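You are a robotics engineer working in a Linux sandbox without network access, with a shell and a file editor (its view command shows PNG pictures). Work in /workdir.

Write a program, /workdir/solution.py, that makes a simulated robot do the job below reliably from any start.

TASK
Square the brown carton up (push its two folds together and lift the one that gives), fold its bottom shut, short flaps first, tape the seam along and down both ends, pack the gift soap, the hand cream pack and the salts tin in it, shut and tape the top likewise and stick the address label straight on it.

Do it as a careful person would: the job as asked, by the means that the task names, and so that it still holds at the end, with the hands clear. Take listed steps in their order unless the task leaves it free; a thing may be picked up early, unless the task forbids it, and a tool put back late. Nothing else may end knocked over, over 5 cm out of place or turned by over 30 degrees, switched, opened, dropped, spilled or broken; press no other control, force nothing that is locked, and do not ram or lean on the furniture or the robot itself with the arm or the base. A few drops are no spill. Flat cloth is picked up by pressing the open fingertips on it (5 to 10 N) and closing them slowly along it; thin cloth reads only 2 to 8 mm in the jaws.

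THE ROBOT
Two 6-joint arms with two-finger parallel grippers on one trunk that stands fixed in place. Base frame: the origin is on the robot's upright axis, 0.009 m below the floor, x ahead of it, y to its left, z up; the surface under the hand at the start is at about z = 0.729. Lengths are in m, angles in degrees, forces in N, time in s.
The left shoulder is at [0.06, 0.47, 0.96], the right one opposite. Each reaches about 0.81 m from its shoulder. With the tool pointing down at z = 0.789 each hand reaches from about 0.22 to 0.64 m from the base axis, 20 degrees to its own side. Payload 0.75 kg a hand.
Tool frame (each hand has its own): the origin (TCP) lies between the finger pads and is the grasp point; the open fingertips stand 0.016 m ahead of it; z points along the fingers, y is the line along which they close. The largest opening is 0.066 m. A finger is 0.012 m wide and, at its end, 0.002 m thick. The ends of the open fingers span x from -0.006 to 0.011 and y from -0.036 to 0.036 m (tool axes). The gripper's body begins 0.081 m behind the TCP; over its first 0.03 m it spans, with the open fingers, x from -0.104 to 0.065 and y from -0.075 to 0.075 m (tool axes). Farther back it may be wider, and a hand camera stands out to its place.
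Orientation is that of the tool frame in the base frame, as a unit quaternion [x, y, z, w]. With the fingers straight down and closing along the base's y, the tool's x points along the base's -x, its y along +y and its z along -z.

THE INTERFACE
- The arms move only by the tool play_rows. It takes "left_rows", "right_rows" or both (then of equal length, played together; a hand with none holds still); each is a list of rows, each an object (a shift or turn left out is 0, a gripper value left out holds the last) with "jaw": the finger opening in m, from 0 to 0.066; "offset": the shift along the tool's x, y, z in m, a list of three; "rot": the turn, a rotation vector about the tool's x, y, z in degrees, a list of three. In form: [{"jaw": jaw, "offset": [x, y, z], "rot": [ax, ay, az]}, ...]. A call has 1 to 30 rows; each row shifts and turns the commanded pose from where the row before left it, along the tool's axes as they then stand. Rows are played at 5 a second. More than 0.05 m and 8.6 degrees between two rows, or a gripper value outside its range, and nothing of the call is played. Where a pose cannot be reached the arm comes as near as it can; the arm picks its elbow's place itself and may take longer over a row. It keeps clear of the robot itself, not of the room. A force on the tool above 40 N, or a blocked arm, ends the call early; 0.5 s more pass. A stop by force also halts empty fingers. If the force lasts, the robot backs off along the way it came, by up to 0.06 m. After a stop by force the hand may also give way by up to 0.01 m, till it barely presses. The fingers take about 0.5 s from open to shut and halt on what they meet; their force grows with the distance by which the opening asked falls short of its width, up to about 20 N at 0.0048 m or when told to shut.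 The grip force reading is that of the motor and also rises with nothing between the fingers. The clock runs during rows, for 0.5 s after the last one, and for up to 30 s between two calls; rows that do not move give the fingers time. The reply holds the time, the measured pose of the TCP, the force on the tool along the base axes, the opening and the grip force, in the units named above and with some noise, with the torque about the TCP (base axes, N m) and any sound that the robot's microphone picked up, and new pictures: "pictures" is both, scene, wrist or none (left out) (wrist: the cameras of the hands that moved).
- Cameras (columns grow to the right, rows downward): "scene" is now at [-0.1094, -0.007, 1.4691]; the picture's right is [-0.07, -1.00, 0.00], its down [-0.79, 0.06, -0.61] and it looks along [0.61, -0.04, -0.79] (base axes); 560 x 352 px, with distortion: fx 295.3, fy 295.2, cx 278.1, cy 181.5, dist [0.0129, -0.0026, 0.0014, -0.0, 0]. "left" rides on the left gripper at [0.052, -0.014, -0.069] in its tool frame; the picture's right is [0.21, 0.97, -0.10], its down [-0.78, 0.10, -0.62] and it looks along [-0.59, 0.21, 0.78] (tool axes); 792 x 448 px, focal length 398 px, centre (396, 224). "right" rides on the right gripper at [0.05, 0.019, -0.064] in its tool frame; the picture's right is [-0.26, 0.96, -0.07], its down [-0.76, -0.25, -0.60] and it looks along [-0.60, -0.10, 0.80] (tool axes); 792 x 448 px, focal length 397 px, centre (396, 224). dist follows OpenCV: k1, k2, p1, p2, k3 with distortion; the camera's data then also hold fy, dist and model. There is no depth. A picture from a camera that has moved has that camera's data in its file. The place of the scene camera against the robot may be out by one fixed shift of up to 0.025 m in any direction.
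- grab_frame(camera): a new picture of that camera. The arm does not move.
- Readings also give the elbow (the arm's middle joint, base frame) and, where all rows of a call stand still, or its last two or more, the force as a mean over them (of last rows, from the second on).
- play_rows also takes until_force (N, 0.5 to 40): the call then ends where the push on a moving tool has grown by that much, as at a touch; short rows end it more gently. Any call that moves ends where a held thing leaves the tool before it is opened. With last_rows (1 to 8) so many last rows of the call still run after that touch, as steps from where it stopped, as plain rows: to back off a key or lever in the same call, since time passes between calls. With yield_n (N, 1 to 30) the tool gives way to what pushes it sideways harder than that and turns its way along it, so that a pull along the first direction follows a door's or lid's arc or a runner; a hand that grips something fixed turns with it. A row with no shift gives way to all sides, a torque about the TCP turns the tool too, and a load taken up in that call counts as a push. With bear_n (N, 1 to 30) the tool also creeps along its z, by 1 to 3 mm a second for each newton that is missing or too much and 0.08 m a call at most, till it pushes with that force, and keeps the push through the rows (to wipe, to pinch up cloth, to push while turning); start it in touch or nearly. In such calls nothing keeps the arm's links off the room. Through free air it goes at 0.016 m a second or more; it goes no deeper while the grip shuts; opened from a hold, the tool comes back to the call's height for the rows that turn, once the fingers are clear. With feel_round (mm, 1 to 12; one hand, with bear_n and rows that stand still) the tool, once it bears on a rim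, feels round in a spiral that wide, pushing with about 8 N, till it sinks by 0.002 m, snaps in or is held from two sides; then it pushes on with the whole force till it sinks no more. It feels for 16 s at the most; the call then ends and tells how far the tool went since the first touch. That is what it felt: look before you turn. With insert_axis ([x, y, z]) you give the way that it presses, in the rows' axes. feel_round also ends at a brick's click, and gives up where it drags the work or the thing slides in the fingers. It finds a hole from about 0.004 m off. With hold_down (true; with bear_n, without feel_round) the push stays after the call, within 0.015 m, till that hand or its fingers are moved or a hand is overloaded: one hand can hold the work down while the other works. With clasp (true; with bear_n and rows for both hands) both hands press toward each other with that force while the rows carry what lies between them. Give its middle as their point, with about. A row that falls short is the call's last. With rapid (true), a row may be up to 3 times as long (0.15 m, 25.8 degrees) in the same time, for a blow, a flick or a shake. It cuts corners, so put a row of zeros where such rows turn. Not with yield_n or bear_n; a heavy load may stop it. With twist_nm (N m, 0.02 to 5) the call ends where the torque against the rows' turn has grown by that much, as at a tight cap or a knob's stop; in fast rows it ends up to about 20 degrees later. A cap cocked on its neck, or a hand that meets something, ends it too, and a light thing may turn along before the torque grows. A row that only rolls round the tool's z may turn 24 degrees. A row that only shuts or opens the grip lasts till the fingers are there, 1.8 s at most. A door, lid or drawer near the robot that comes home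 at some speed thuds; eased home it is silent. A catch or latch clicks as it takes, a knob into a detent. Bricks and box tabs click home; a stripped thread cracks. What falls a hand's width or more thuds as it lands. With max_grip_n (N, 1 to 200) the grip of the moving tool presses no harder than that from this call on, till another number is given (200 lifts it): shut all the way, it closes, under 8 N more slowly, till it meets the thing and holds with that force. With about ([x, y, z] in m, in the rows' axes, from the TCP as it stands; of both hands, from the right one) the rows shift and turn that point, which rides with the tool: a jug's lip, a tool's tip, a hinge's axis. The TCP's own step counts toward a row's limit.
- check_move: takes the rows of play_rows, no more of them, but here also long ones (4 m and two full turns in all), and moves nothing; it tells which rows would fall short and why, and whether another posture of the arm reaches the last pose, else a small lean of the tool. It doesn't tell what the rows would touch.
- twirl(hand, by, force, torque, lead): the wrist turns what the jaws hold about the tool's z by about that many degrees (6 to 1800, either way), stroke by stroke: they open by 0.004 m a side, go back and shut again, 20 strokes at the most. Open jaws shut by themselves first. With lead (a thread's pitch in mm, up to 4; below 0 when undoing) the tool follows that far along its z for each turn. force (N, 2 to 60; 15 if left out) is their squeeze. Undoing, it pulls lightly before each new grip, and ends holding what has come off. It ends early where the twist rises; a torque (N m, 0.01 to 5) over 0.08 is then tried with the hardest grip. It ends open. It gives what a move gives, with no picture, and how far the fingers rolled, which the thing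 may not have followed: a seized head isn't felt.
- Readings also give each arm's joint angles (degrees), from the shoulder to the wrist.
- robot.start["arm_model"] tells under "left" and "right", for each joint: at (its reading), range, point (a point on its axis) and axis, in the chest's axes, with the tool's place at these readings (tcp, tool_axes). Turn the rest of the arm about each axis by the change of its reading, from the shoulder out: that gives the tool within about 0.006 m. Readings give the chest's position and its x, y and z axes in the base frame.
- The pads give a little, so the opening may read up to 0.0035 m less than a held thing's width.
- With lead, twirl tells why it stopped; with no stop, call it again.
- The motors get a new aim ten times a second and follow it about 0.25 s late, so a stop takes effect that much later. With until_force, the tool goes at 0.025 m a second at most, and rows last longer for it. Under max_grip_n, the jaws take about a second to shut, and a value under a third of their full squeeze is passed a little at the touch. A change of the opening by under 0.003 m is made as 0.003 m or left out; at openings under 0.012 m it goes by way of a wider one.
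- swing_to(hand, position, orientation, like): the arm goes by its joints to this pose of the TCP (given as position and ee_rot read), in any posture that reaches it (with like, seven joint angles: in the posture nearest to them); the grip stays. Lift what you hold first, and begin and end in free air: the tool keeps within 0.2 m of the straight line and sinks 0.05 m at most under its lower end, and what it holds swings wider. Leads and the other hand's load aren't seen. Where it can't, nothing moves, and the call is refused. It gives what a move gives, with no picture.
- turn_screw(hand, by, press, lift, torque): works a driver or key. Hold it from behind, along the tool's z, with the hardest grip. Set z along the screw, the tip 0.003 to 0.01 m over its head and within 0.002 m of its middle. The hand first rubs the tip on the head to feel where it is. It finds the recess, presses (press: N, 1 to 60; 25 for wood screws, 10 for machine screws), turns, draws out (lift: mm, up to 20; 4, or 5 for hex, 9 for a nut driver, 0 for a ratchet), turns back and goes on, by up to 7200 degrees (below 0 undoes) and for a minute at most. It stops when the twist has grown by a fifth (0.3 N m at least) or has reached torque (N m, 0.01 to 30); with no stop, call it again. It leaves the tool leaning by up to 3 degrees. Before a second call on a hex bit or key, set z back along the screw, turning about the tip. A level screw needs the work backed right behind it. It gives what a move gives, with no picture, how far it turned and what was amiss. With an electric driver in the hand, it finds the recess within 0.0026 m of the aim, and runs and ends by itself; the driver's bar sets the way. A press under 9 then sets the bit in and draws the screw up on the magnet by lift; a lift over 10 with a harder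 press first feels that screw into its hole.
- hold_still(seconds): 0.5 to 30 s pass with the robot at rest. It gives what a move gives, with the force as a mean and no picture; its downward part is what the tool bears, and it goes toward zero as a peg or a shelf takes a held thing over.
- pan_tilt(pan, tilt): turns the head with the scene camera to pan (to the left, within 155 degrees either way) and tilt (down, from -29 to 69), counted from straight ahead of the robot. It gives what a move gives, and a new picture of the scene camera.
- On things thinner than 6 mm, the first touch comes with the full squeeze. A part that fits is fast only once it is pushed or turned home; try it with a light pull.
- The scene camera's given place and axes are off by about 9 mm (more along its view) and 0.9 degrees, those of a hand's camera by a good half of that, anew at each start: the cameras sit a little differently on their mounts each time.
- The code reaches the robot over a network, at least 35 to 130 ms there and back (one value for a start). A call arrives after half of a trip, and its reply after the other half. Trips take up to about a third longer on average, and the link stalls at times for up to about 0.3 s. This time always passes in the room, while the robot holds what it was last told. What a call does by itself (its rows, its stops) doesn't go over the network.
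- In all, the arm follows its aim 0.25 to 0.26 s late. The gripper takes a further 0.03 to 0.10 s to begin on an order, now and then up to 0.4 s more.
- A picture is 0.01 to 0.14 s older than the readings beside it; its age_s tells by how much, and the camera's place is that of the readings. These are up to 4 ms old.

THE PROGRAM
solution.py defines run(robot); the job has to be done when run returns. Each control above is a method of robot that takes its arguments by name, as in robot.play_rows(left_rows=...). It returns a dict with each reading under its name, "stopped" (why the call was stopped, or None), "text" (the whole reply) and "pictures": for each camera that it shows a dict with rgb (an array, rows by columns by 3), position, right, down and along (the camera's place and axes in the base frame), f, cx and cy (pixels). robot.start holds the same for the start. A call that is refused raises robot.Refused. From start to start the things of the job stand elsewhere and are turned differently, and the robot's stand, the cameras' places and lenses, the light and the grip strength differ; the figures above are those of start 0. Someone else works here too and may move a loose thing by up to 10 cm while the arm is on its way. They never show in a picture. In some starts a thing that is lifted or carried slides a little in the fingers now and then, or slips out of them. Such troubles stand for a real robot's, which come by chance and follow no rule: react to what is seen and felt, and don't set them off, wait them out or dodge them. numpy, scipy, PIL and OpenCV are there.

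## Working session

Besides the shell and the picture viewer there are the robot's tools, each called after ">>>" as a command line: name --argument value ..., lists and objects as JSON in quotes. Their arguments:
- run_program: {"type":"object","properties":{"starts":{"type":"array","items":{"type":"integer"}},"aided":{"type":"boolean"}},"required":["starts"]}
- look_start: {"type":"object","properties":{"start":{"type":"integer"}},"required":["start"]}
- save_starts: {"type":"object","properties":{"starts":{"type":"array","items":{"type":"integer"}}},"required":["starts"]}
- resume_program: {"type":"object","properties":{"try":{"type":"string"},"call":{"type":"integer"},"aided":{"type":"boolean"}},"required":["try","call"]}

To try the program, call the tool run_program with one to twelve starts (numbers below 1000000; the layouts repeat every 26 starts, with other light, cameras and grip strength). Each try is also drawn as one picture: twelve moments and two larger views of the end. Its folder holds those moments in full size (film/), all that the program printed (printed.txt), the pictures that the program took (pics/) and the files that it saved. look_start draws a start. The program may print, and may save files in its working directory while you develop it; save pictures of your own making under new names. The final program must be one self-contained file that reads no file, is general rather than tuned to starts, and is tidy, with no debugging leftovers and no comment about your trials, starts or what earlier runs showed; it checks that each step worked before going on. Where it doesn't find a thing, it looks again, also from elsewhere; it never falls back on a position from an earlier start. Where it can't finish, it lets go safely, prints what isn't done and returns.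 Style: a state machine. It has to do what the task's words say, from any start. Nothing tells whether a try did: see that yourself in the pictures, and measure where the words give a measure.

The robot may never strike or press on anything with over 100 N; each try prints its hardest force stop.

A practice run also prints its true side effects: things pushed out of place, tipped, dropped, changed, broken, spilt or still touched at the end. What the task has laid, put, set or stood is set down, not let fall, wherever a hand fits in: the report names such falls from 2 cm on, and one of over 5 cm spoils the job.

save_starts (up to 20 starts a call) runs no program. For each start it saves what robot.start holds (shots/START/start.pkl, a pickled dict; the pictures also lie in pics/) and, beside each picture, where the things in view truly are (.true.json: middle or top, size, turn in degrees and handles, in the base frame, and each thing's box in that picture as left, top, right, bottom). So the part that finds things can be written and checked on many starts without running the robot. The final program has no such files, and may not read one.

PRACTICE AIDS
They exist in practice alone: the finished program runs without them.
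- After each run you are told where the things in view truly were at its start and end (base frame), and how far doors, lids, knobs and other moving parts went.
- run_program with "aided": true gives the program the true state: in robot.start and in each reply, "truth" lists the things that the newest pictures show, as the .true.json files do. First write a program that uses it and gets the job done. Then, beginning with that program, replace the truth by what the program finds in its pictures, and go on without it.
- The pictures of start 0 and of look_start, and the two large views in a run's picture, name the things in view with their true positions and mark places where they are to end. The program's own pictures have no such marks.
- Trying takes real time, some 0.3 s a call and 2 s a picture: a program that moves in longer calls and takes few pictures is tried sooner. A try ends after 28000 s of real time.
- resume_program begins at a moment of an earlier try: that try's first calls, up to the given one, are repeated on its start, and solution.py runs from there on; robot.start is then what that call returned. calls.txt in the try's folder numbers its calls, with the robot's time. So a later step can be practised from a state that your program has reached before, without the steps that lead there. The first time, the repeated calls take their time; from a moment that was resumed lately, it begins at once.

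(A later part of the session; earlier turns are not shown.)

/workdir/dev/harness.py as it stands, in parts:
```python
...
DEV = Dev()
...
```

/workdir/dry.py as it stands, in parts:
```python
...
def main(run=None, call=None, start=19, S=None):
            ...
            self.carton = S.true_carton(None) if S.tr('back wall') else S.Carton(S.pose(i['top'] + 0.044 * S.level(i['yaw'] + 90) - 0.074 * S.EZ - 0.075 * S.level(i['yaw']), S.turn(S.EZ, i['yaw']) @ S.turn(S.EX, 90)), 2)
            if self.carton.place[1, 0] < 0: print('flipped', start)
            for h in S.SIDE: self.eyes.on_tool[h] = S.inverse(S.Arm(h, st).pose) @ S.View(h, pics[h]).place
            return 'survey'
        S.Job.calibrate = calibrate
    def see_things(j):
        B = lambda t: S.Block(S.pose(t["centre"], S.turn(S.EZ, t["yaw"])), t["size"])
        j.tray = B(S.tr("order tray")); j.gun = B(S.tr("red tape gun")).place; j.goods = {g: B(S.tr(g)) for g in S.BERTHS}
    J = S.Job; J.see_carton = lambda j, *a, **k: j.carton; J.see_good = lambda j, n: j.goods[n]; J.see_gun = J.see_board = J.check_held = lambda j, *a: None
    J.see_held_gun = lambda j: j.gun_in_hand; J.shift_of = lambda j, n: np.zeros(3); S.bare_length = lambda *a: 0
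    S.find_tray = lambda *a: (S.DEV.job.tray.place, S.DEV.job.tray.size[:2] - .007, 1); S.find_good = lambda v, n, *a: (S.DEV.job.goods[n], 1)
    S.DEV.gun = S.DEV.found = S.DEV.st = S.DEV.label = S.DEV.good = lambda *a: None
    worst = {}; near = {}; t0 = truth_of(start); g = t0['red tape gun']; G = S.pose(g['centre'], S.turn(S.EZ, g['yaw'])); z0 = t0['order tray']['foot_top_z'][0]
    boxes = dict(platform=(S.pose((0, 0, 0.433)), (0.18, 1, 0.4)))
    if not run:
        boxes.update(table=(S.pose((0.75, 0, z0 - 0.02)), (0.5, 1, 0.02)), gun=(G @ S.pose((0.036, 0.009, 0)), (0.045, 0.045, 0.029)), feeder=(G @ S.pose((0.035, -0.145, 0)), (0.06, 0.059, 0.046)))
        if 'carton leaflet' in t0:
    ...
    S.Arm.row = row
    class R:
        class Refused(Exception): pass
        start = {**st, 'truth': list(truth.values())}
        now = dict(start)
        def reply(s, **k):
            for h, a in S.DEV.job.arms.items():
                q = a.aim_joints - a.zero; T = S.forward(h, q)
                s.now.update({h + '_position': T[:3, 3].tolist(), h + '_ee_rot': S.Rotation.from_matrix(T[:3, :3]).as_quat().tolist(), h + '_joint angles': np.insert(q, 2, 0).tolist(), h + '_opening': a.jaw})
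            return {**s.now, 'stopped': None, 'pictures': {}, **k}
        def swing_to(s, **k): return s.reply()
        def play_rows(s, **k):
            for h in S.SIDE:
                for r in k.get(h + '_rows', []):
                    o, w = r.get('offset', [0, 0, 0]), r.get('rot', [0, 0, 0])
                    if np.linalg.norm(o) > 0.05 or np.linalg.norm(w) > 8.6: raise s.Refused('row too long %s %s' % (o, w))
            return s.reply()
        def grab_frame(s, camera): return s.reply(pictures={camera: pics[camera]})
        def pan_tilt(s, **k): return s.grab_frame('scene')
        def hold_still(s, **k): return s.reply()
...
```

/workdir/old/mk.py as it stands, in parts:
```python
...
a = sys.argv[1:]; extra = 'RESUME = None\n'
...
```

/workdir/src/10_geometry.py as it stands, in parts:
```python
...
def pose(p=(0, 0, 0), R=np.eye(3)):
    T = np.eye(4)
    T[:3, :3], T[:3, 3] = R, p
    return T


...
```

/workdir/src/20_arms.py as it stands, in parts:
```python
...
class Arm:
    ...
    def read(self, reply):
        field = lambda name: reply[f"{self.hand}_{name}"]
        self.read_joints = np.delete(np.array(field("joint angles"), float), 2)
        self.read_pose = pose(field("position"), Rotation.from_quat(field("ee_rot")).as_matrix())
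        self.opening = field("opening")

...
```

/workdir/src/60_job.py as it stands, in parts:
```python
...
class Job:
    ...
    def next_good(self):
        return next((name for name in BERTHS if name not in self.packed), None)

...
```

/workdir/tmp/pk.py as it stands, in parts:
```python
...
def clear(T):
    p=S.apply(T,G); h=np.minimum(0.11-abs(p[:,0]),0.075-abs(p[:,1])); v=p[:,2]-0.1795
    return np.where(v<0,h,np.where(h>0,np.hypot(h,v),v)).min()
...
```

```bash
cd /workdir && cat src/10_geometry.py src/20_arms.py src/40_things.py
```

```text
"""Makes up a gift parcel: squares, closes and tapes a carton, packs it, shuts it and labels it."""
import collections
import contextlib
import functools
import itertools
import math

import cv2
import numpy as np
from scipy import ndimage, optimize, sparse, spatial
from scipy.sparse.csgraph import connected_components
from scipy.spatial.transform import Rotation

# ---------------------------------------------------------------- geometry

EX, EY, EZ = np.eye(3)


class Trouble(Exception):
    """A step cannot go on as it is."""


def vec(*values):
    return np.array(values, float)


def unit(v):
    return np.asarray(v, float) / np.linalg.norm(v)


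def sin(degrees):
    return math.sin(math.radians(degrees))


def cos(degrees):
    return math.cos(math.radians(degrees))


def wrap(degrees, period=360.0):
    return (degrees + period / 2) % period - period / 2


def heading(v):
    return math.degrees(math.atan2(v[1], v[0]))


def level(degrees):
    return vec(cos(degrees), sin(degrees), 0)


def lean(toward, degrees):
    """Straight down, tipped toward a level direction."""
    return toward * sin(degrees) - EZ * cos(degrees)


def spin(vector):
    """Rotation matrix of a rotation vector in degrees."""
    return cv2.Rodrigues(np.radians(np.asarray(vector, float)))[0]


def turn(axis, degrees):
    return spin(unit(axis) * degrees)


def rotvec(R):
    return np.degrees(Rotation.from_matrix(R).as_rotvec())


def pose(p=(0, 0, 0), R=np.eye(3)):
    T = np.eye(4)
    T[:3, :3], T[:3, 3] = R, p
    return T


def inverse(T):
    return pose(-T[:3, :3].T @ T[:3, 3], T[:3, :3].T)


def apply(T, points):
    return np.asarray(points, float) @ T[:3, :3].T + T[:3, 3]


def shifted(T, by):
    return pose(T[:3, 3] + by, T[:3, :3])


def between(A, B, share, point=(0, 0, 0)):
    """A pose on the way from A to B, on which a point that rides with them goes straight."""
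    R = A[:3, :3] @ spin(rotvec(A[:3, :3].T @ B[:3, :3]) * share)
    return placed((1 - share) * apply(A, point) + share * apply(B, point), R, point)


def placed(p, R, point):
    """The pose with axes R that has its own point at p."""
    return pose(p - R @ np.asarray(point, float), R)


def tool_axes(fingers, closing):
    """Tool orientation from the way the fingers point and the line they close along."""
    z = unit(fingers)
    y = unit(closing - z * np.dot(closing, z))
    return np.column_stack([np.cross(y, z), y, z])


def box(xs, ys, zs):
    return np.array(list(itertools.product(xs, ys, zs)), float)


# ---------------------------------------------------------------- the arms

SIDE = {"left": 1.0, "right": -1.0}
OTHER = {"left": "right", "right": "left"}
UPPER_ARM, UPPER_BEND, FOREARM, HAND = math.hypot(0.3, 0.06), math.atan2(0.06, 0.3), 0.3, 0.2
JOINT_RANGE = np.array([[-175, 175], [-104, 70], [2, 178], [-175, 175], [-105, 126], [-175, 175]], float)
JOINT_DRAG = vec(0.12, 0.55, 0.35, 0.15, 0.26, 0.22)  # degrees by which friction holds a joint back
JOINT_GIVE = vec(0.75, 0.2, 0.25, 1.5, 0.7, 5.0)  # degrees that a joint gives for each N m
USUAL_POSTURE = vec(0, 0, 90, 0, 120, 0)
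TIP = vec(0, 0, 0.016)
OPEN = 0.066
NO_PUSH = np.zeros(3)
FINGER = np.vstack([box((-0.007, 0.012), (0, 0.003), [0.017]), box((-0.03, 0.036), [0], [-0.068]), box((-0.014, 0.034), [0.04], [-0.068])])
GRIPPER = [box((-0.022, 0.022), (-0.076, 0.076), (-0.068, -0.098)), box((-0.11, 0.02), (-0.024, 0.024), (-0.096, -0.13)),
           box((0.02, 0.072), (-0.04, 0.04), (-0.06, -0.11))]
LINK_END = np.vstack([box(*[(-0.025, 0.025)] * 3), 0.043 * np.eye(3), -0.043 * np.eye(3)])


def shoulder(hand):
    return vec(0.06, 0.47 * SIDE[hand], 0.9602)


def linkage(hand, q):
    """Tool pose, joint axes and a point on each axis, for six joint angles."""
    s = -SIDE[hand]
    waist = turn(EZ, s * q[0])
    fore = waist @ turn(EY, q[1] + q[2])
    rolled = fore @ turn(EZ, s * q[3])
    R = rolled @ turn(EY, q[4]) @ turn(EZ, s * q[5])
    elbow = shoulder(hand) + waist @ turn(EY, q[1]) @ vec(0.06, 0, 0.3)
    wrist = elbow + FOREARM * fore[:, 2]
    axes = np.array([s * EZ, waist[:, 1], waist[:, 1], s * fore[:, 2], rolled[:, 1], s * R[:, 2]])
    return pose(wrist + HAND * R[:, 2], R), axes, np.array([shoulder(hand)] * 2 + [elbow] + [wrist] * 3)


def forward(hand, q):
    return linkage(hand, q)[0]


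def postures(hand, T, margin=0.0):
    """The sets of joint angles (elbow up) that reach a tool pose."""
    s = -SIDE[hand]
    w = T[:3, 3] - HAND * T[:3, 2] - shoulder(hand)
    d = np.linalg.norm(w)
    if not 0.1 < d < UPPER_ARM + FOREARM - 0.003:
        return []
    slant = math.atan2(math.hypot(w[0], w[1]), w[2])
    upper = slant - math.acos((UPPER_ARM ** 2 + d * d - FOREARM ** 2) / (2 * UPPER_ARM * d))
    fore = slant + math.acos((FOREARM ** 2 + d * d - UPPER_ARM ** 2) / (2 * FOREARM * d))
    arm = [s * heading(w), math.degrees(upper - UPPER_BEND), math.degrees(fore - upper + UPPER_BEND)]
    M = (turn(EZ, heading(w)) @ turn(EY, math.degrees(fore))).T @ T[:3, :3]
    bend = math.degrees(math.acos(np.clip(M[2, 2], -1, 1)))
    a, b = heading(M[:, 2]), heading((-M[2, 0], M[2, 1]))
    both = vec(*arm, s * a, bend, s * b), vec(*arm, s * wrap(a + 180), -bend, s * wrap(b + 180))
    return [q for q in both if joint_margin(q) > margin]


def joint_margin(q):
    return min((q - JOINT_RANGE[:, 0]).min(), (JOINT_RANGE[:, 1] - q).min())


def trunk_gap(T):
    """How far the gripper's body is from the plate that the arms stand on."""
    return (apply(T, np.vstack(GRIPPER))[:, ::2] - (0.18, 0.835)).max(1).min()


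def within_reach(hand, T, point=TIP, reach=0.58):
    """The pose, leant about a point of the tool toward the shoulder as far as the arm needs it."""
    p = apply(T, point)
    for _ in range(90):
        wrist = T[:3, 3] - HAND * T[:3, 2]
        if np.linalg.norm(wrist - shoulder(hand)) < reach:
            break
        T = placed(p, turn(np.cross(wrist - p, shoulder(hand) - p), 1) @ T[:3, :3], point)
    return T


def joint_sag(hand, q, push):
    """How far each joint gives under the arm's weight and the tool's push (force and torque)."""
    T, axes, points = linkage(hand, q)
    masses = (0.7, points[2], 2), (1.5, points[3], 3), (1.0, points[3] + 0.1 * T[:3, 2], 6), (-1.0, points[3], 3)
    weight = sum(m * np.cross(axes, p - points)[:, 2] * (np.arange(6) < n) for m, p, n in masses)
    torque = np.cross(axes, T[:3, 3] - points) @ push[:3] + axes @ push[3:]
    return -weight * vec(0, 1.36, 0.9, 5, 2.5, 0) - JOINT_GIVE * torque


class Arm:
    """What is known of one arm: its readings, its aim and the command that leads it there."""

    def __init__(self, hand, reading):
        self.hand = hand
        self.zero = np.zeros(6)  # true joint angles less the readings
        self.base = np.eye(4)  # how the whole arm leans about its shoulder
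        self.drag, self.push, self.trim = np.zeros((3, 6))
        self.read(reading)
        self.jaw = self.opening
        self.restart()

    def read(self, reply):
        field = lambda name: reply[f"{self.hand}_{name}"]
        self.read_joints = np.delete(np.array(field("joint angles"), float), 2)
        self.read_pose = pose(field("position"), Rotation.from_quat(field("ee_rot")).as_matrix())
        self.opening = field("opening")

    def restart(self):
        """Takes the place where the arm stands for its aim."""
        self.aim, self.aim_joints, self.command = self.pose, self.joints, self.read_pose
        self.drag, self.push = np.zeros((2, 6))

    @property
    def joints(self):
        return self.read_joints + self.zero

    @property
    def pose(self):
        return self.misreading(self.read_joints) @ self.read_pose

    def holds(self, width):
        return self.jaw == 0 and self.opening > width

    def reach(self, q):
        return self.base @ forward(self.hand, q)

    def posture(self, T, like):
        options = postures(self.hand, inverse(self.base) @ T)
        if not options:
            raise Trouble(f"the {self.hand} arm cannot reach {np.round(T[:3, 3], 3)}")
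        return min(options, key=lambda q: np.abs(q - like).sum())

    def misreading(self, read_joints):
        """Takes the tool, and all that rides on it, from where it is read to where it is."""
        return self.reach(read_joints + self.zero) @ inverse(forward(self.hand, read_joints))

    def parts(self):
        """The fingers, the gripper's body and the links, each as the corners of a convex body."""
        T = self.pose
        parts = [(FINGER + self.opening / 2 * EY) * (1, side, 1) for side in (-1, 1)] + GRIPPER
        joints = [apply(T, -0.1 * EZ), *apply(self.base, linkage(self.hand, self.joints)[2][[3, 2, 1]])]
        return [apply(T, part) for part in parts] + [np.vstack([a + LINK_END, b + LINK_END]) for a, b in zip(joints, joints[1:])]

    def lead(self, q):
        """The joint angles to command so that the joints come to rest at q."""
        self.drag = np.clip(self.drag + 4 * (q - self.aim_joints), -JOINT_DRAG, JOINT_DRAG)
        self.aim, self.aim_joints = self.reach(q), q
        return q - self.zero + self.drag + self.trim - joint_sag(self.hand, q, self.push)

    def plan(self, path):
        """The joint angles from the present aim on through the poses."""
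        plan = [self.aim_joints]
        for T in path:
            plan.append(self.posture(T, plan[-1]))
        return np.array(plan)

    def haste(self, plan):
        """Each step of a plan as a share of the longest that is played in one row."""
        tools = Rotation.from_matrix([forward(self.hand, q)[:3, :3] for q in plan])
        return np.maximum(np.abs(np.diff(plan, axis=0)).max(1) / 14, np.degrees((tools[:-1].inv() * tools[1:]).magnitude()) / 7.1)

    def row(self, q, push):
        self.push = push
        before, self.command = self.command, forward(self.hand, self.lead(q))
        step = inverse(before) @ self.command
        return {"offset": step[:3, 3].tolist(), "rot": rotvec(step[:3, :3]).tolist()}


class Arms(dict):
    """Both arms, moved to absolute tool poses. Arguments for the hands are dicts by hand."""

    def __init__(self, robot):
        super().__init__({hand: Arm(hand, robot.start) for hand in SIDE})
        self.robot = robot
        self.heard = ""

    def call(self, control, **arguments):
        try:
            reply = getattr(self.robot, control)(**arguments)
        except self.robot.Refused as refusal:
            raise Trouble(str(refusal)) from refusal
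        for hand, arm in self.items():
            if hand + "_position" in reply:
                arm.read(reply)
        self.heard += str(reply.get("heard") or "")
        return reply

    def wait(self, seconds):
        self.call("hold_still", seconds=seconds)

    def swing(self, hand, T, like=USUAL_POSTURE):
        """A move through free air, after which the command is known afresh."""
        arm = self[hand]
        arm.trim = np.zeros(6)
        q = arm.lead(arm.posture(T, like))
        arm.command = forward(hand, q)
        self.call("swing_to", hand=hand, position=arm.command[:3, 3].tolist(), like=np.insert(q, 2, 0).tolist(),
                  orientation=Rotation.from_matrix(arm.command[:3, :3]).as_quat().tolist())

    def play(self, paths, jaws=None, push=None, **options):
        """Plays one pose a row, or slower where a joint would race, while each tool's push goes to its new value."""
        count = max(map(len, paths.values()))
        plans = {hand: self[hand].plan(list(path) + [path[-1]] * (count - len(path))) for hand, path in paths.items()}
        parts = 1 + np.max([self[hand].haste(plan) for hand, plan in plans.items()], axis=0).astype(int)
        moments = np.concatenate([k + np.arange(1, n + 1) / n for k, n in enumerate(parts)])
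        steps = {}
        for hand, plan in plans.items():
            start, goal = self[hand].push, np.r_[(push or {}).get(hand, self[hand].push), NO_PUSH][:6]
            steps[hand] = [(vec(*[np.interp(t, range(count + 1), q) for q in plan.T]), start + (goal - start) * t / count) for t in moments]
        for first in range(0, len(moments), 30):
            rows = {hand + "_rows": [self[hand].row(*step) for step in steps[hand][first:first + 30]] for hand in paths}
            for hand, width in (jaws or {}).items():
                if width != self[hand].jaw:
                    rows[hand + "_rows"][0]["jaw"] = self[hand].jaw = float(width)
            reply = self.call("play_rows", **rows, **options)
            stop = reply["stopped"] or next((key for key in reply if "out of reach" in key), None)
            if stop:
                for hand in paths:
                    self[hand].restart()
                raise Trouble(stop)

    def move(self, goals, speed=0.12, turning=35.0, point=(0, 0, 0), least=1, **options):
        """Goes straight to a pose, or through a list of poses in step with the other hand."""
        goals = {hand: [g] if isinstance(g, np.ndarray) else list(g) for hand, g in goals.items()}
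        at = {hand: self[hand].aim for hand in goals}
        paths = {hand: [] for hand in goals}
        for k in range(max(map(len, goals.values()))):
            to = {hand: g[min(k, len(g) - 1)] for hand, g in goals.items()}
            steps = [inverse(at[hand]) @ to[hand] for hand in goals]
            seconds = max(max(np.linalg.norm(s[:3, 3]) / speed, np.linalg.norm(rotvec(s[:3, :3])) / turning) for s in steps)
            count = max(least, math.ceil(5 * seconds - 1e-6))
            for hand in goals:
                paths[hand] += [between(at[hand], to[hand], (i + 1) / count, point) for i in range(count)]
            at = to
        self.play(paths, **options)

    def glide(self, goals, like=None, pace=5.0, **options):
        """Goes to a pose by the joints, in the posture nearest to like. Rows cannot lead through a straight wrist."""
        ends = {hand: self[hand].posture(T, (like or {}).get(hand, USUAL_POSTURE)) for hand, T in goals.items()}
        for hand, end in ends.items():
            self[hand].trim = np.zeros(6)
            if np.abs(np.linspace(self[hand].aim_joints[4], end[4])).min() < 12:
                self.swing(hand, goals[hand], end)
        count = max(math.ceil(np.linalg.norm(q - self[hand].aim_joints) / pace) for hand, q in ends.items()) + 1
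        self.play({hand: [self[hand].reach(q) for q in np.linspace(self[hand].aim_joints, end, count + 1)[1:]]
                   for hand, end in ends.items()}, **options)

    def press(self, push, rows=4):
        """Changes the push of the tools where they are."""
        self.play({hand: [self[hand].aim] * rows for hand in push}, push=push)

    def grip(self, hand, width, rows=1, **options):
        self[hand].jaw = width
        self.call("play_rows", **{hand + "_rows": [{"jaw": float(width)}] * rows}, **options)
        return self[hand].opening

    def settle(self, *hands, tolerance=0.0015):
        """In free air: trims the commands till the tools are at their aims."""
        for _ in range(3):
            off = [self[hand] for hand in hands if np.linalg.norm((self[hand].pose - self[hand].aim)[:3, 3]) > tolerance]
            if not off:
                break
            for arm in off:
                error = arm.aim_joints - arm.joints
                turned = (error * arm.drag < 0) & (np.abs(error) > 0.1)
                arm.trim = arm.trim + np.where(error * arm.drag > 0, error, 0)
                arm.drag = np.where(turned, 0.8 * np.sign(error) * JOINT_DRAG, arm.drag)
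            self.play({arm.hand: [arm.aim] * 2 for arm in off})
        DEV.state("settle", hands)  #D


# ---------------------------------------------------------------- the things

LONG, SHORT, TALL, FLAP, CARD, SLOT = 0.22, 0.15, 0.101, 0.0755, 0.0035, 0.003
FAR, LEFT, NEAR, RIGHT = range(4)
LOWER, UPPER = range(2)
SOAP, CREAM, TIN = "gift soap", "hand cream pack", "salts tin"
USUAL_SIZE = {SOAP: (0.084, 0.052, 0.032), CREAM: (0.1, 0.036, 0.034), TIN: (0.052, 0.052, 0.045)}
HUE = {SOAP: (278, 55), CREAM: (52, 22), TIN: (175, 55), "gun": (0, 28)}
BOARD_SIZE, TRAY_SIZE, LABEL_SIZE = vec(0.33, 0.27, 0.008), vec(0.16, 0.26, 0.012), vec(0.114, 0.076, 0.0005)
GUN_ON_BOARD, LABEL_ON_BOARD = pose((-0.002, 0.075, 0.033)), pose((0.0055, -0.07, 0.079))
# In the tape gun's frame, x points to its nose and y toward the roll.
ROLLER, ROLLER_RADIUS = vec(0.141, -0.050, 0), 0.0123
ROLL, ROLL_RADIUS = vec(0.036, 0.009, 0), 0.0543
HANDLE, HANDLE_SIZE, HANDLE_ROUNDING = vec(-0.0875, -0.018, 0), vec(0.129, 0.0216, 0.032), 0.0048


class Block:
    """A thing that stands level, as the box round it."""

    def __init__(self, place, size, lying=False):
        self.place, self.size, self.lying = place, vec(*size), lying

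    @property
    def middle(self):
        return self.place[:3, 3]

    def gap(self, points):
        """How far the nearest of the points is from it, seen from above; below zero within it."""
        beyond = np.abs(apply(inverse(self.place), np.atleast_2d(points)))[:, :2] - self.size[:2] / 2
        return (np.linalg.norm(np.maximum(beyond, 0), axis=1) + np.minimum(beyond.max(1), 0)).min()


class Carton:
    """The carton's walls and flaps. Its x runs along the long walls and its z along the tube."""

    def __init__(self, place, angle, flaps=np.zeros((2, 4))):
        self.place, self.angle = place, angle
        self.flaps = np.array(flaps, float)  # how far each is folded in, by end and side

    @property
    def middle(self):
        return self.place[:3, 3]

    @property
    def upright(self):
        return self.place[2, 2] > 0.5

    def sheared(self, angle, corner):
        """The carton at another angle, with its first crease at a given place."""
        other = Carton(self.place, angle, self.flaps)
        return Carton(shifted(self.place, corner - other.corners()[0]), angle, self.flaps)

    def corners(self):
        """The creases between the walls, half way along the tube; side k runs from corner k to the next."""
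        across = SHORT / 2 * level(180 - self.angle)
        return apply(self.place, [a * LONG / 2 * EX + b * across for a, b in ((1, -1), (1, 1), (-1, 1), (-1, -1))])

    def hinge(self, side, end=UPPER):
        """The frame of a flap's hinge: x inward, z out of the tube."""
        a, b = self.corners()[[side, (side + 1) % 4]]
        inward, out = unit(np.cross(self.place[:3, 2], b - a)), self.place[:3, 2] * (2 * end - 1)
        height = TALL / 2 - CARD * (side in (NEAR, FAR))
        return pose((a + b) / 2 + height * out, np.column_stack([inward, np.cross(out, inward), out]))

    def top(self):
        """The frame of the shut upper face."""
        return self.place @ pose((0, 0, TALL / 2 + CARD / 2))

    def shape(self):
        parts = []
        for side in range(4):
            half = (SHORT, LONG)[side % 2] / 2
            hinges = [self.hinge(side, end) for end in (LOWER, UPPER)]
            parts.append(slab(hinges[UPPER], (-CARD, 0), (-half, half), (-np.linalg.norm((hinges[UPPER] - hinges[LOWER])[:3, 3]), 0)))
            parts += [slab(hinge @ pose(R=turn(EY, fold)), (-CARD, 0), (SLOT - half, half - SLOT), (0, FLAP)) for hinge, fold in zip(hinges, self.flaps[:, side])]
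        return parts
```

```bash
cd /workdir && cat src/45_finding.py && cat dev/aid.py && cat mk.py
```

```text
def gun_shape(T):
    angles = np.radians(np.add.outer((0, 90, 180, 270), (10, 45, 80)).ravel())
    outward = np.c_[0 * angles, np.cos(angles), np.sin(angles)]
    section = HANDLE + np.sign(outward) * (HANDLE_SIZE / 2 - HANDLE_ROUNDING) + HANDLE_ROUNDING * outward
    return [apply(T, [section + end * HANDLE_SIZE * EX for end in (-0.5, 0.5)]), drum(T, ROLLER, ROLLER_RADIUS, (-0.0243, 0.0262), 12),
            drum(T, ROLL, ROLL_RADIUS, (-0.0234, 0.0248)), drum(T, ROLL, 0.0375, (0.02, 0.025)), drum(T, ROLL, 0.0142, (0.02, 0.0285), 12)]


def board_shape(T):
    return [brick(T, BOARD_SIZE), slab(T, (-0.025, 0.0895), (-0.129, -0.011), (0.004, 0.077)), brick(T @ LABEL_ON_BOARD, LABEL_SIZE)]


def good_shape(name, foot, size, lying=False):
    T = foot @ pose(size[2] / 2 * EZ)
    if name != TIN:
        return [brick(T, size)]
    if lying:
        return [drum(T @ pose(R=turn(EX, 90)), 0, size[2] / 2, (-size[1] / 2, size[1] / 2))]
    return [drum(T, 0, size[0] / 2, (-size[2] / 2, size[2] / 2))]


# ---------------------------------------------------------------- finding the things

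def from_above(views, images, planes, size, step):
    """The mean of the views' images, each at its least over a stack of level planes, and where any view shows them."""
    clear = [view.flatten(np.float32(view.hidden == 0), planes[0], size, step) for view in views]
    images = [np.min([view.flatten(image, plane, size, step) for plane in planes], 0) for view, image in zip(views, images)]
    return np.sum(np.multiply(images, clear), 0) / (sum(clear) + 1e-6), np.float32(sum(clear) > 0.5)


def patches(views, images, size, middle, extent, count=8):
    """Poses of a level box, in a field round a middle, at which the images stand out most from what is round it."""
    step, border = 0.003, np.hypot(*size[:2]) / 2 + 0.02
    field, reach = vec(*extent) + 2 * border, int(border / step)
    image, seen = from_above(views, images, [pose(middle + share * size[2] * EZ) for share in (0.5, -0.3)], field, step)
    y, x = np.mgrid[-reach:reach + 1, -reach:reach + 1] * step
    yaws, scores, found = np.arange(-90, 90, 10), [], []
    for yaw in yaws:
        beyond = np.maximum(np.abs(x * cos(yaw) + y * sin(yaw)) - size[0] / 2, np.abs(y * cos(yaw) - x * sin(yaw)) - size[1] / 2)
        kernels = [np.float32(zone / zone.sum()) for zone in (beyond < 0, (beyond > 0.002) & (beyond < 0.015))]
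        inside, outside = (cv2.filter2D(image, -1, k) / (cv2.filter2D(seen, -1, k) + doubt) for k, doubt in zip(kernels, (0.3, 0.01)))
        scores.append((inside - outside)[reach:-reach, reach:-reach])
    scores, (rows, columns) = np.array(scores), np.indices(scores[0].shape)
    least = max(0.03, 0.5 * scores.max())
    while scores.max() > least and len(found) < count:
        k, row, column = np.unravel_index(scores.argmax(), scores.shape)
        found.append(pose(middle + vec(*((vec(column, row) + reach) * step - field / 2), 0), turn(EZ, yaws[k])))
        scores[(np.abs(wrap(yaws - yaws[k], 180)) < 25)[:, None, None] & (np.hypot(rows - row, columns - column) * step < 0.015)] = 0
    return found


def locate(views, shape_of, places, spread, rest=(), merit=lambda shape: 1.0):
    """The best fit of a thing that is shifted (x, y, z) and turned (about z) from one of the places: pose, other parameters, support."""
    best = np.eye(4), vec(*rest), 0.0
    for place in places:
        moved = lambda x: pose(place[:3, 3] + x[:3], turn(EZ, x[3]) @ place[:3, :3])
        shape = lambda x: shape_of(moved(x), *x[4:])
        x, support = fit_shape(views, shape, (0, 0, 0, 0, *rest), spread)
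        best = max(best, (moved(x), x[4:], support * merit(shape(x))), key=lambda fit: fit[2])
    return best


def filling(views, images, shape):
    """How well the bright parts of the images fill the shape's outline and no more, from 0 to 1."""
    total, area = 0.0, 1.0
    for view, image in zip(views, images):
        inside = view.cover([corners_of(shape)]) > view.hidden
        near = view.cover([(corners_of(shape)[:, None] + box(*[(-0.015, 0.015)] * 3)).reshape(-1, 3)]) > view.hidden
        total += image[inside].sum() / math.sqrt((image[near] ** 2 + 0.03 ** 2).sum() + 1e-9)
        area += math.sqrt(inside.sum())
    return total / area


def around(place, reach, yaws, step=0.05):
    shifts = [vec(x, y, 0) for x, y in itertools.product(np.arange(-4, 5) * step, repeat=2) if math.hypot(x, y) <= reach]
    return [pose(place[:3, 3] + shift, turn(EZ, yaw) @ place[:3, :3]) for shift in shifts for yaw in yaws]


def find_carton(views, like, places, rise=0.002):
    """The best fit of a carton that is about like the given one and near one of the places, and the support."""
    carton = lambda place, angle, *flaps: Carton(place, angle, (like.flaps[LOWER], flaps))
    give = 0.1 if like.angle < 3 else 4
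    place, rest, support = locate(views, lambda *x: carton(*x).shape(), places, (0.014, 0.014, rise, 4, *[give] * 5), (like.angle, *like.flaps[UPPER]))
    return carton(place, *rest), support


def find_fold(views, carton, side):
    """How far one of the upper flaps is folded in."""
    def shape(x):
        other = Carton(carton.place, carton.angle, carton.flaps)
        other.flaps[UPPER, side] = x[0]
        return other.shape()

    return max((fit_shape(views, shape, [fold], [7], (1, 0.3)) for fold in range(-20, 121, 20)), key=lambda fit: fit[1])[0][0]


def find_flat_carton(views, table):
    """Seeks the flat carton by the dark slots between its flaps."""
    flat = Carton(pose(R=turn(EZ, 90) @ turn(EX, 90)), 2.0)
    lines = [cv2.morphologyEx(view.darkness(), cv2.MORPH_TOPHAT, np.ones((15, 15))) for view in views]
    slots = patches(views, lines, (FLAP, 0.006, 0), vec(0.44, 0, table + 0.01), (0.48, 0.44), 10)
    places = [T @ flat.place @ pose((SHORT / 2 - LONG / 2, -0.005, end * (TALL + FLAP) / 2)) for T in slots for end in (-1, 1)]
    return find_carton(views, flat, places, 0.006)


def find_gun(views, table):
    handles = patches(views, [view.tint(*HUE["gun"]) for view in views], HANDLE_SIZE, vec(0.42, -0.3, table + 0.035), (0.55, 0.6), 4)
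    return locate(views, gun_shape, [T @ pose(R=turn(EZ, yaw)) @ pose(-HANDLE) for T in handles for yaw in (0, 180)], (0.012, 0.012, 0.002, 4))


def find_held_gun(views, tool, in_hand):
    """The gun's pose in the hand, where it slides along the pads, droops, and gives a little against them; and the support."""
    grip, before = GUN_GRASP[:3, 3], GUN_GRASP @ in_hand
    held = lambda x: inverse(GUN_GRASP) @ placed(grip + x[:3], spin(x[3:]), grip)
    fit = lambda guess: fit_shape(views, lambda x: gun_shape(tool @ held(x)), guess, (0.0025, 0.001, 0.0025, 1, 2.5, 3.5), (1, 0.35, 0.12, 0.04))
    best = fit(np.r_[apply(before, grip) - grip, rotvec(before[:3, :3])] * (1, 0.5, 1, 0.5, 1, 0.7))
    if best[1] < 0.55:
        best = max(best, *[fit((x, 0, 0, 0, droop, 0)) for x in (-0.006, 0.002, 0.01, 0.018) for droop in (0, 8, 16)], key=lambda found: found[1])
    return held(best[0]), best[1]


def find_tray(views, near):
    places = patches(views, [view.darkness() for view in views], TRAY_SIZE, near, (0.12, 0.12))
    return locate(views, lambda T, *size: [brick(T, (*size, TRAY_SIZE[2]))], places, (0.01, 0.01, 0.001, 4, 0.01, 0.015), TRAY_SIZE[:2])


def find_good(views, name, size, middle, extent, lying=False):
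    """Seeks one of the goods, resting on a given face, in a field. Gives it as a block, and the support."""
    rise, tints = size[2] / 2 * EZ, [view.tint(*HUE[name]) for view in views]
    places = [shifted(T, -rise) for T in patches(views, tints, size, middle + rise, extent)]
    foot, size, support = locate(views, lambda T, *size: good_shape(name, T, size, lying), places,
                                 (0.005, 0.005, 0.002, 6, *(0.04 * vec(*size))), size, lambda shape: filling(views, tints, shape) ** 2)
    if name == TIN:
        size = size[[2, 1, 2] if lying else [0, 0, 2]]
    return Block(shifted(foot, size[2] / 2 * EZ), size, lying), support


def find_label(views, top):
    whiteness = [np.float32(view.rgb.min(2)) / 255 for view in views]
    places = patches(views, whiteness, LABEL_SIZE, top[:3, 3], (0.14, 0.12), 4)
    return locate(views, lambda T: [brick(T, LABEL_SIZE)], places, (0.006, 0.006, 0.001, 5))


def bare_length(views, carton):
    """How much of the seam, and of the end walls just below it, shows no tape."""
    top, bare = carton.top(), 0.0
    places = [top @ pose(x * EX) for x in np.linspace(-0.1, 0.1, 21)]
    places += [top @ pose((end * (LONG / 2 + CARD), 0, -depth), turn(EY, 90 * end)) for end in (-1, 1) for depth in (0.011, 0.021, 0.031)]
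    for place in places:
        contrasts = []
        for view, side in itertools.product(views, (-1, 1)):
            points = apply(place, np.outer(np.r_[-6:7:3, 42:55:3], side * 0.001 * EY))
            if unit((view.place - place)[:3, 3]) @ place[:3, 2] > 0.2 and view.shows(points).all():
                columns, rows = view.project(points).astype(int).T
                red, _, blue = np.log(view.rgb[rows, columns].T + 10.0)
                contrasts.append(abs(np.median((red - blue)[:5]) - np.median((red - blue)[5:])))
        bare += 0.01 * (max(contrasts, default=1.0) < 0.36)
        DEV.keep.setdefault("tape", []).append(max(contrasts, default=-0.1))  #D
    return bare




# ---------------- truth in place of perception
def tr(name):
    return DEV.truth.get(name) or DEV.truth.get("brown carton " + name)


def true_carton(like, truth=None, fresh=None):
    truth = truth or DEV.truth; fresh = {k: truth[k] for k in (fresh or DEV.fresh)}
    if sum("wall" in k for k in fresh) == 0: fresh = truth
    g = lambda n: fresh.get("brown carton " + n)
    a = np.mean([180 - g(n)["now"] if n == "back wall" else g(n)["now"] for n in ("left wall", "right wall", "back wall") if g(n)])
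    M = Carton(np.eye(4), a); c = M.corners(); P, Q = [], []
    for side, (n, corner) in enumerate((("left", 1), ("back", 2), ("right", 3), ("front", None))):
        w = g(n + " wall") or (fresh.get("brown carton") if n == "front" else None)
        if w:
            P.append((c[side] + c[(side + 1) % 4]) / 2 - CARD / 2 * M.hinge(side)[:3, 0]); Q.append(w["centre"])
            if corner:
                for e in (-0.1, 0.1):
                    P.append(c[corner] + e * EZ); Q.append(np.array(w["pivot"]) - e * np.array(w["axis"]))
    P, Q = np.array(P), np.array(Q); R = Rotation.align_vectors(Q - Q.mean(0), P - P.mean(0))[0].as_matrix()
    M.place = pose(Q.mean(0) - R @ P.mean(0), R)
    options = [Carton(M.place @ pose(R=F), b) for F, b in ((np.eye(3), a), (turn(EZ, 180), a), (turn(EX, 180), 180 - a), (turn(EY, 180), 180 - a))]
    C = max(options, key=lambda C: np.trace(C.place[:3, :3].T @ like.place[:3, :3])) if like else options[0]
    for side, n in enumerate(("left", "back", "right", "front")):
        for end, e in enumerate(("bottom", "top")):
            f = truth.get("brown carton %s %s flap" % (n, e))
            if f:
                k = min(itertools.product(range(2), range(4)), key=lambda k: np.linalg.norm((C.hinge(k[1], k[0]) - M.hinge(side, end))[:3, 3]))
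                C.flaps[k] = f["now"]
    return C


def describe(C):
    z = C.place[:3, 2]; tilt = math.degrees(math.acos(min(1, np.abs(C.place[2, :3]).max())))
    return "%s y%.0f t%.0f a%.0f" % (fmt(C.middle, 0, 1e3), heading(C.place[:, 0]), tilt, C.angle) + (" FLNR " + fmt(C.flaps[UPPER]) if np.abs(C.flaps[UPPER]).max() > 3 else "")


def st(tag):
    DEV.snap("scene", tag)
    DEV.log(tag, describe(true_carton(DEV.job.carton)))


def true_gun(job):
    g = DEV.fresh.get("red tape gun")
    if not g: return None
    G = job.arms["right"].pose @ inverse(GUN_GRASP)
    a = unit(G[:3, :3] @ vec(-0.094, -0.018, 0)); b = unit(np.array(g["handles"][0]) - g["centre"])
    return pose(g["centre"] + job.bias, spin(np.degrees(np.cross(a, b))) @ G[:3, :3])


def gun(tag):
    job = DEV.job; G = true_gun(job); a = job.arms["right"]; D = GUN_GRASP @ inverse(a.pose) @ G
    DEV.log(tag, "roller", fmt(apply(inverse(job.carton.top()) @ G, ROLLER), 0, 1e3), "slip", fmt(apply(D, GUN_GRASP[:3, 3]) - GUN_GRASP[:3, 3], 0, 1e3), fmt(rotvec(D[:3, :3])), "err", fmt(apply(inverse(job.carton.top()) @ a.pose @ DEV.keep["held"][0], ROLLER) - apply(inverse(job.carton.top()) @ G, ROLLER), 0, 1e3), "%.2f" % DEV.keep["held"][1], "j%.1f" % (a.opening * 1e3), job.arms.heard.replace("rip", "r").replace(", ", "")); job.arms.heard = ""


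def good(name, tag):
    job = DEV.job; DEV.snap("left", tag); t = tr(name); a = job.arms["left"]; c = t["centre"] + job.bias
    DEV.log(name[:5], tag, "hand", fmt(apply(inverse(a.pose), c), 0, 1e3), "box", fmt(apply(inverse(job.carton.place), c)[:2], 0, 1e3), "foot %.0f" % (1e3 * (t["foot_top_z"][0] + job.bias[2] - job.table)), "tilt", t.get("tilt"), "j%.1f" % (a.opening * 1e3))


def label(tag):
    job = DEV.job; DEV.snap("scene", tag); t = tr("address label"); top = job.carton.top()
    DEV.log(tag, fmt(apply(inverse(top), t["centre"] + job.bias), 0, 1e3), "yaw %.0f" % wrap(t["yaw"] + 90 - heading(top[:, 0]), 180), "tilt", t.get("tilt"), "z", fmt(t["foot_top_z"] + job.bias[2] - top[2, 3], 0, 1e3), describe(true_carton(job.carton))[:17])
    for h in SIDE: DEV.snap(h, tag)


def gauge():
    job = DEV.job; DEV.snap("scene"); job.bias = job.carton.middle - true_carton(job.carton).middle


def found(name, place, support, size=None):
    t = tr(name)
    DEV.log("found", name[-9:], fmt(place[:3, 3] - t["centre"] - DEV.job.bias, 0, 1e3), "%.0f" % wrap(heading(place[:, 0]) - t.get("yaw", 0), 90), "%.2f" % support, fmt(size - t["size"], 0, 1e3) if size is not None else "")


def seen_carton(support):
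    C = DEV.job.carton; T = true_carton(C)
    DEV.log("seen", describe(C), "err", fmt(C.middle - T.middle - DEV.job.bias, 0, 1e3), fmt([heading(C.place[:, 0]) - heading(T.place[:, 0]), C.angle - T.angle, np.abs(C.flaps - T.flaps).max()]), "%.2f" % support)


DEV.label = label; DEV.st = st; DEV.gun = gun; DEV.good = good; DEV.gauge = gauge; DEV.found = found; DEV.carton = seen_carton
#!/usr/bin/env python3
"""mk.py [-r RUN[:start] CALL|STATE] [-f FIRST] [-s STOP,..] [--final] [--dry] extra...: builds solution.py from src/*.py (+ dev/harness.py + dev/extra.py)"""
import sys, pickle, base64, zlib, py_compile, show, glob, argparse, re
ap = argparse.ArgumentParser(); ap.add_argument('-r', nargs=2); ap.add_argument('-f'); ap.add_argument('-s', default=''); ap.add_argument('-o', default='/workdir/solution.py')
ap.add_argument('--final', action='store_true'); ap.add_argument('--dry', action='store_true'); ap.add_argument('extra', nargs='*'); a = ap.parse_args()
s = ''.join(open(f).read() for f in sorted(glob.glob('/workdir/src/*.py')))
if a.final:
    s = ''.join(l for l in s.splitlines(True) if not l.rstrip().endswith('#D'))
else:
    s += open('/workdir/dev/harness.py').read() + 'STOP = %r\nFIRST = %r\nRESUME = None\n' % (a.s.split(','), a.f)
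    if a.r:
        d = pickle.load(open(show.rundir(a.r[0]) + '/dev.pkl', 'rb'))
        if a.r[1].isdigit(): call = int(a.r[1])
        else:
            name, _, nth = a.r[1].partition('#')
            call = int(re.findall(r'\[(\d+)\] == %s ' % name, open(show.rundir(a.r[0]) + '/log.txt').read())[int(nth or 0)])
        truth = dict(d['truth0']); reading = {}
        if d['pics'] and d['pics'][0]['call'] <= call: truth.update(d['pics'][0]['truth']); reading.update(d['pics'][0]['reading'])
        for r in d['rec']:
            if r['call'] <= call: truth.update({t['name']: t for t in r['reply'].get('truth') or []}); reading.update(r['reply'])
        if 'left_position' not in reading: reading = dict([r['reply'] for r in d['rec'] if 'left_position' in r['reply']][0])
        reading.pop('truth', 0); reading = {k: v for k, v in reading.items() if not k.startswith(('heard', 'stop')) and 'out of reach' not in k}
        blob = dict(truth=truth, job=d['snaps'][call], call=call, reading=reading)
        s += 'RESUME = pickle.loads(zlib.decompress(base64.b64decode(%r)))\n' % base64.b64encode(zlib.compress(pickle.dumps(blob)))
        print('resume', show.rundir(a.r[0])[9:], call)
    s += ''.join(open('/workdir/dev/' + f + '.py').read() for f in a.extra)
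open(a.o, 'w').write(s); py_compile.compile(a.o, doraise=True)
if a.dry:
    import dry; dry.main(*([a.r[0], call] if a.r else []))
```

```bash
cd /workdir && cat dev/harness.py
```

```text
# ================================================================ development harness (not in the final program)
import sys, pickle, os, traceback, time, base64, zlib, copy


def freeze(o):
    if isinstance(o, View): return None
    if isinstance(o, Arms): return ("@Arms", {h: freeze(a) for h, a in o.items()}, o.heard)
    if type(o).__module__ == Job.__module__ and hasattr(o, "__dict__"):
        return ("@obj", type(o).__name__, {k: freeze(v) for k, v in vars(o).items() if not (k in ("arms", "eyes") and not isinstance(o, Job))})
    if isinstance(o, dict): return {k: freeze(v) for k, v in o.items()}
    if isinstance(o, list): return [freeze(v) for v in o]
    return copy.deepcopy(o)


def thaw(o, job):
    if isinstance(o, tuple) and len(o) and isinstance(o[0], str) and o[0] == "@Arms":
        for h, a in o[1].items(): vars(job.arms[h]).update(a[2])
        job.arms.heard = o[2]
        return job.arms
    if isinstance(o, tuple) and len(o) and isinstance(o[0], str) and o[0] == "@obj":
        x = job if o[1] == "Job" else job.eyes if o[1] == "Eyes" else object.__new__(globals()[o[1]])
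        vars(x).update({k: thaw(v, job) for k, v in o[2].items()})
        return x
    if isinstance(o, dict): return {k: thaw(v, job) for k, v in o.items()}
    if isinstance(o, list): return [thaw(v, job) for v in o]
    return o


def fmt(v, n=0, k=1):
    return ",".join("%.*f" % (n, x * k) for x in np.ravel(v))


class Dev:
    def __init__(self):
        self.rec, self.lines, self.pics, self.calls, self.truth, self.fresh, self.keep, self.job, self.snaps = [], [], [], 0, {}, {}, {}, None, {}
        self.now = {}; self.keep['held'] = np.eye(4), 0

    def __getattr__(self, name):
        return lambda *a, **k: None

    def wrap(self, robot):
        dev = self

        class W:
            Refused = robot.Refused
            start = robot.start

            def __getattr__(self, name):
                def call(**kw):
                    dev.calls += 1
                    try:
                        r = getattr(robot, name)(**kw)
                    except robot.Refused as e:
                        dev.log("REFUSED", name, e)
                        raise
                    dev.seen(r)
                    dev.rec.append(dict(call=dev.calls, what=(name, {k: len(v) if k.endswith("_rows") else v for k, v in kw.items()}), state=dev.job and dev.job.state,
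                                        reply={k: v for k, v in r.items() if k not in ("pictures", "text") or k == "text" and r.get("stopped")}))
                    if dev.job:
                        for h, a in dev.job.arms.items():
                            if h + "_position" in r: a.read(r)
                        dev.mark()
                    if r.get("heard") and str(r["heard"]).strip("[]', rip"): dev.log("heard", r["heard"])
                    if r.get("stopped"): dev.log("STOPPED", r["stopped"])
                    return r
                return call
        self.robot = W()
        self.seen(robot.start)
        return self.robot

    def trouble(self):
        self.log("TROUBLE", " ".join("%s:%d" % (f.name, f.lineno) for f in traceback.extract_tb(sys.exc_info()[2])[1:]), repr(sys.exc_info()[1]))
        if globals().get("DRY") or self.job.troubles >= 4: raise Halt()

    def mark(self):
        self.snaps[self.calls] = freeze(self.job)

    def seen(self, r):
        self.now = {**self.now, **r}
        if r.get("truth"):
            self.fresh = {t["name"]: t for t in r["truth"]}
            self.truth.update(self.fresh)
        for cam, p in (r.get("pictures") or {}).items():
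            self.pics.append(dict(call=self.calls, cam=cam, tag=self.job.state if self.job else "", truth=dict(self.truth), fresh=list(self.fresh),
                                  reading={k: v for k, v in self.now.items() if k not in ("pictures", "truth", "text", "arm_model")},
                                  png=cv2.imencode(".png", p["rgb"][:, :, ::-1])[1], pic={k: v for k, v in p.items() if k != "rgb"}))

    def log(self, *a):
        with np.printoptions(precision=4, suppress=True, linewidth=200):
            self.lines.append("[%d] " % self.calls + " ".join(("%.4f" % x if isinstance(x, float) else str(x)) for x in a))

    def snap(self, cam="scene", tag=""):
        v = self.job.eyes.look(cam)
        self.pics[-1]["tag"] += ":" + tag
        return v

    def state(self, tag, hands=("left", "right")):
        for h in hands:
            a = self.job.arms[h]; M = a.pose
            self.log(tag, h[0], "p", fmt(M[:3, 3], 0, 1e3), "e", fmt((M - a.aim)[:3, 3], 1, 1e3), "r", fmt(rotvec(M[:3, :3] @ a.aim[:3, :3].T)),
                     "F", fmt(self.now[h + "_contact_force"]), "j%.1f" % (a.opening * 1000))

    def save(self):
        pickle.dump(dict(rec=self.rec, pics=self.pics, snaps=self.snaps, keep=self.keep, truth0=RESUME["truth"] if RESUME else {}), open("dev.pkl", "wb"))
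        open("log.txt", "w").write("\n".join(self.lines) + "\n")


DEV = Dev()


class Halt(BaseException):
    pass


def enter(job):
    DEV.mark()
    DEV.log("==", job.state, "t=%.0f" % DEV.now.get("time_s", 0))
    if job.state in STOP and DEV.rec: raise Halt()


def run(robot):
    if RESUME:
        DEV.calls = RESUME["call"]; DEV.truth = dict(RESUME["truth"])
    robot = DEV.wrap(robot)
    try:
        if RESUME: robot.start = DEV.now = {**RESUME["reading"], **robot.start}
        job = DEV.job = Job(robot)
        if RESUME:
            thaw(RESUME["job"], job)
            job.state = FIRST or job.state; job.visits = collections.Counter(job.visits)
        if hasattr(job, "work"):
            job.work()
        else:
            while job.state:
                enter(job); job.visits[job.state] += 1
                job.state = getattr(job, job.state)()
    except Halt:
        pass
    except Exception:
        DEV.log("TROUBLE", " ".join("%s:%d" % (f.name, f.lineno) for f in traceback.extract_tb(sys.exc_info()[2])[1:]), repr(sys.exc_info()[1]))
        print("ERR")
    DEV.save()
```

```bash
cd /workdir && ./py - <<'E'
s=open('dry.py').read()
s=s.replace("J.see_carton = lambda j, *a, **k: j.carton;","J.see_carton = lambda j, *a, **k: (j.maybe.clear(), j.carton)[1];")
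s=s.replace("h + '_opening': a.jaw})","h + '_opening': a.jaw or held(h)})")
s=s.replace("    class R:\n","""    def held(h):
        j = S.DEV.job
        if h == 'left': return j.goods[j.next_good()].size[1] if j.state in ('take_good', 'put_good') and j.next_good() else 0
        return 0.0218 if j.state in ('take_gun', 'tape', 'return_gun', 'tidy_up') else 0.0027 if j.state != 'turn_over' else 0
    S.find_label = lambda v, top: (top @ S.pose(S.LABEL_PLACE), 0, 1)
    class R:
""")
open('dry.py','w').write(s)
E
./mk.py aid && ./py dry.py 2>&1 | cut -c1-220 | tail -40
```

```text
dry 4 397 None stand_up r platform 6(2)@35;
dry 5 397 None stand_up r platform 3(2)@35;
dry 7 397 None stand_up r platform 7(2)@35;
dry 9 394 None stand_up r platform 6(2)@35;
dry 11 397 None take_good l lim 202:8,22,112,3,57,-170; stand_up r platform 6(2)@35;
dry 12 396 None stand_up r platform 5(2)@35;
dry 15 395 None take_good l lim 188:2,36,103,6,65,-170;
dry 16 395 None take_good l lim 184:20,21,105,-2,64,170; take_gun r platform 2(3)@96; return_gun r platform 2(3)@143;
dry 17 399 None stand_up r platform 6(2)@35;
dry 20 398 None stand_up r platform 3(2)@35;
dry 22 396 None stand_up r platform 3(2)@35;
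dry 23 413 None stand_up r platform 5(2)@35; take_label r platform -6(4)@342; tidy_up r gun -11(1)@407;
dry 24 397 None make_room l lim 7:40,66,39,8,70,24;
```

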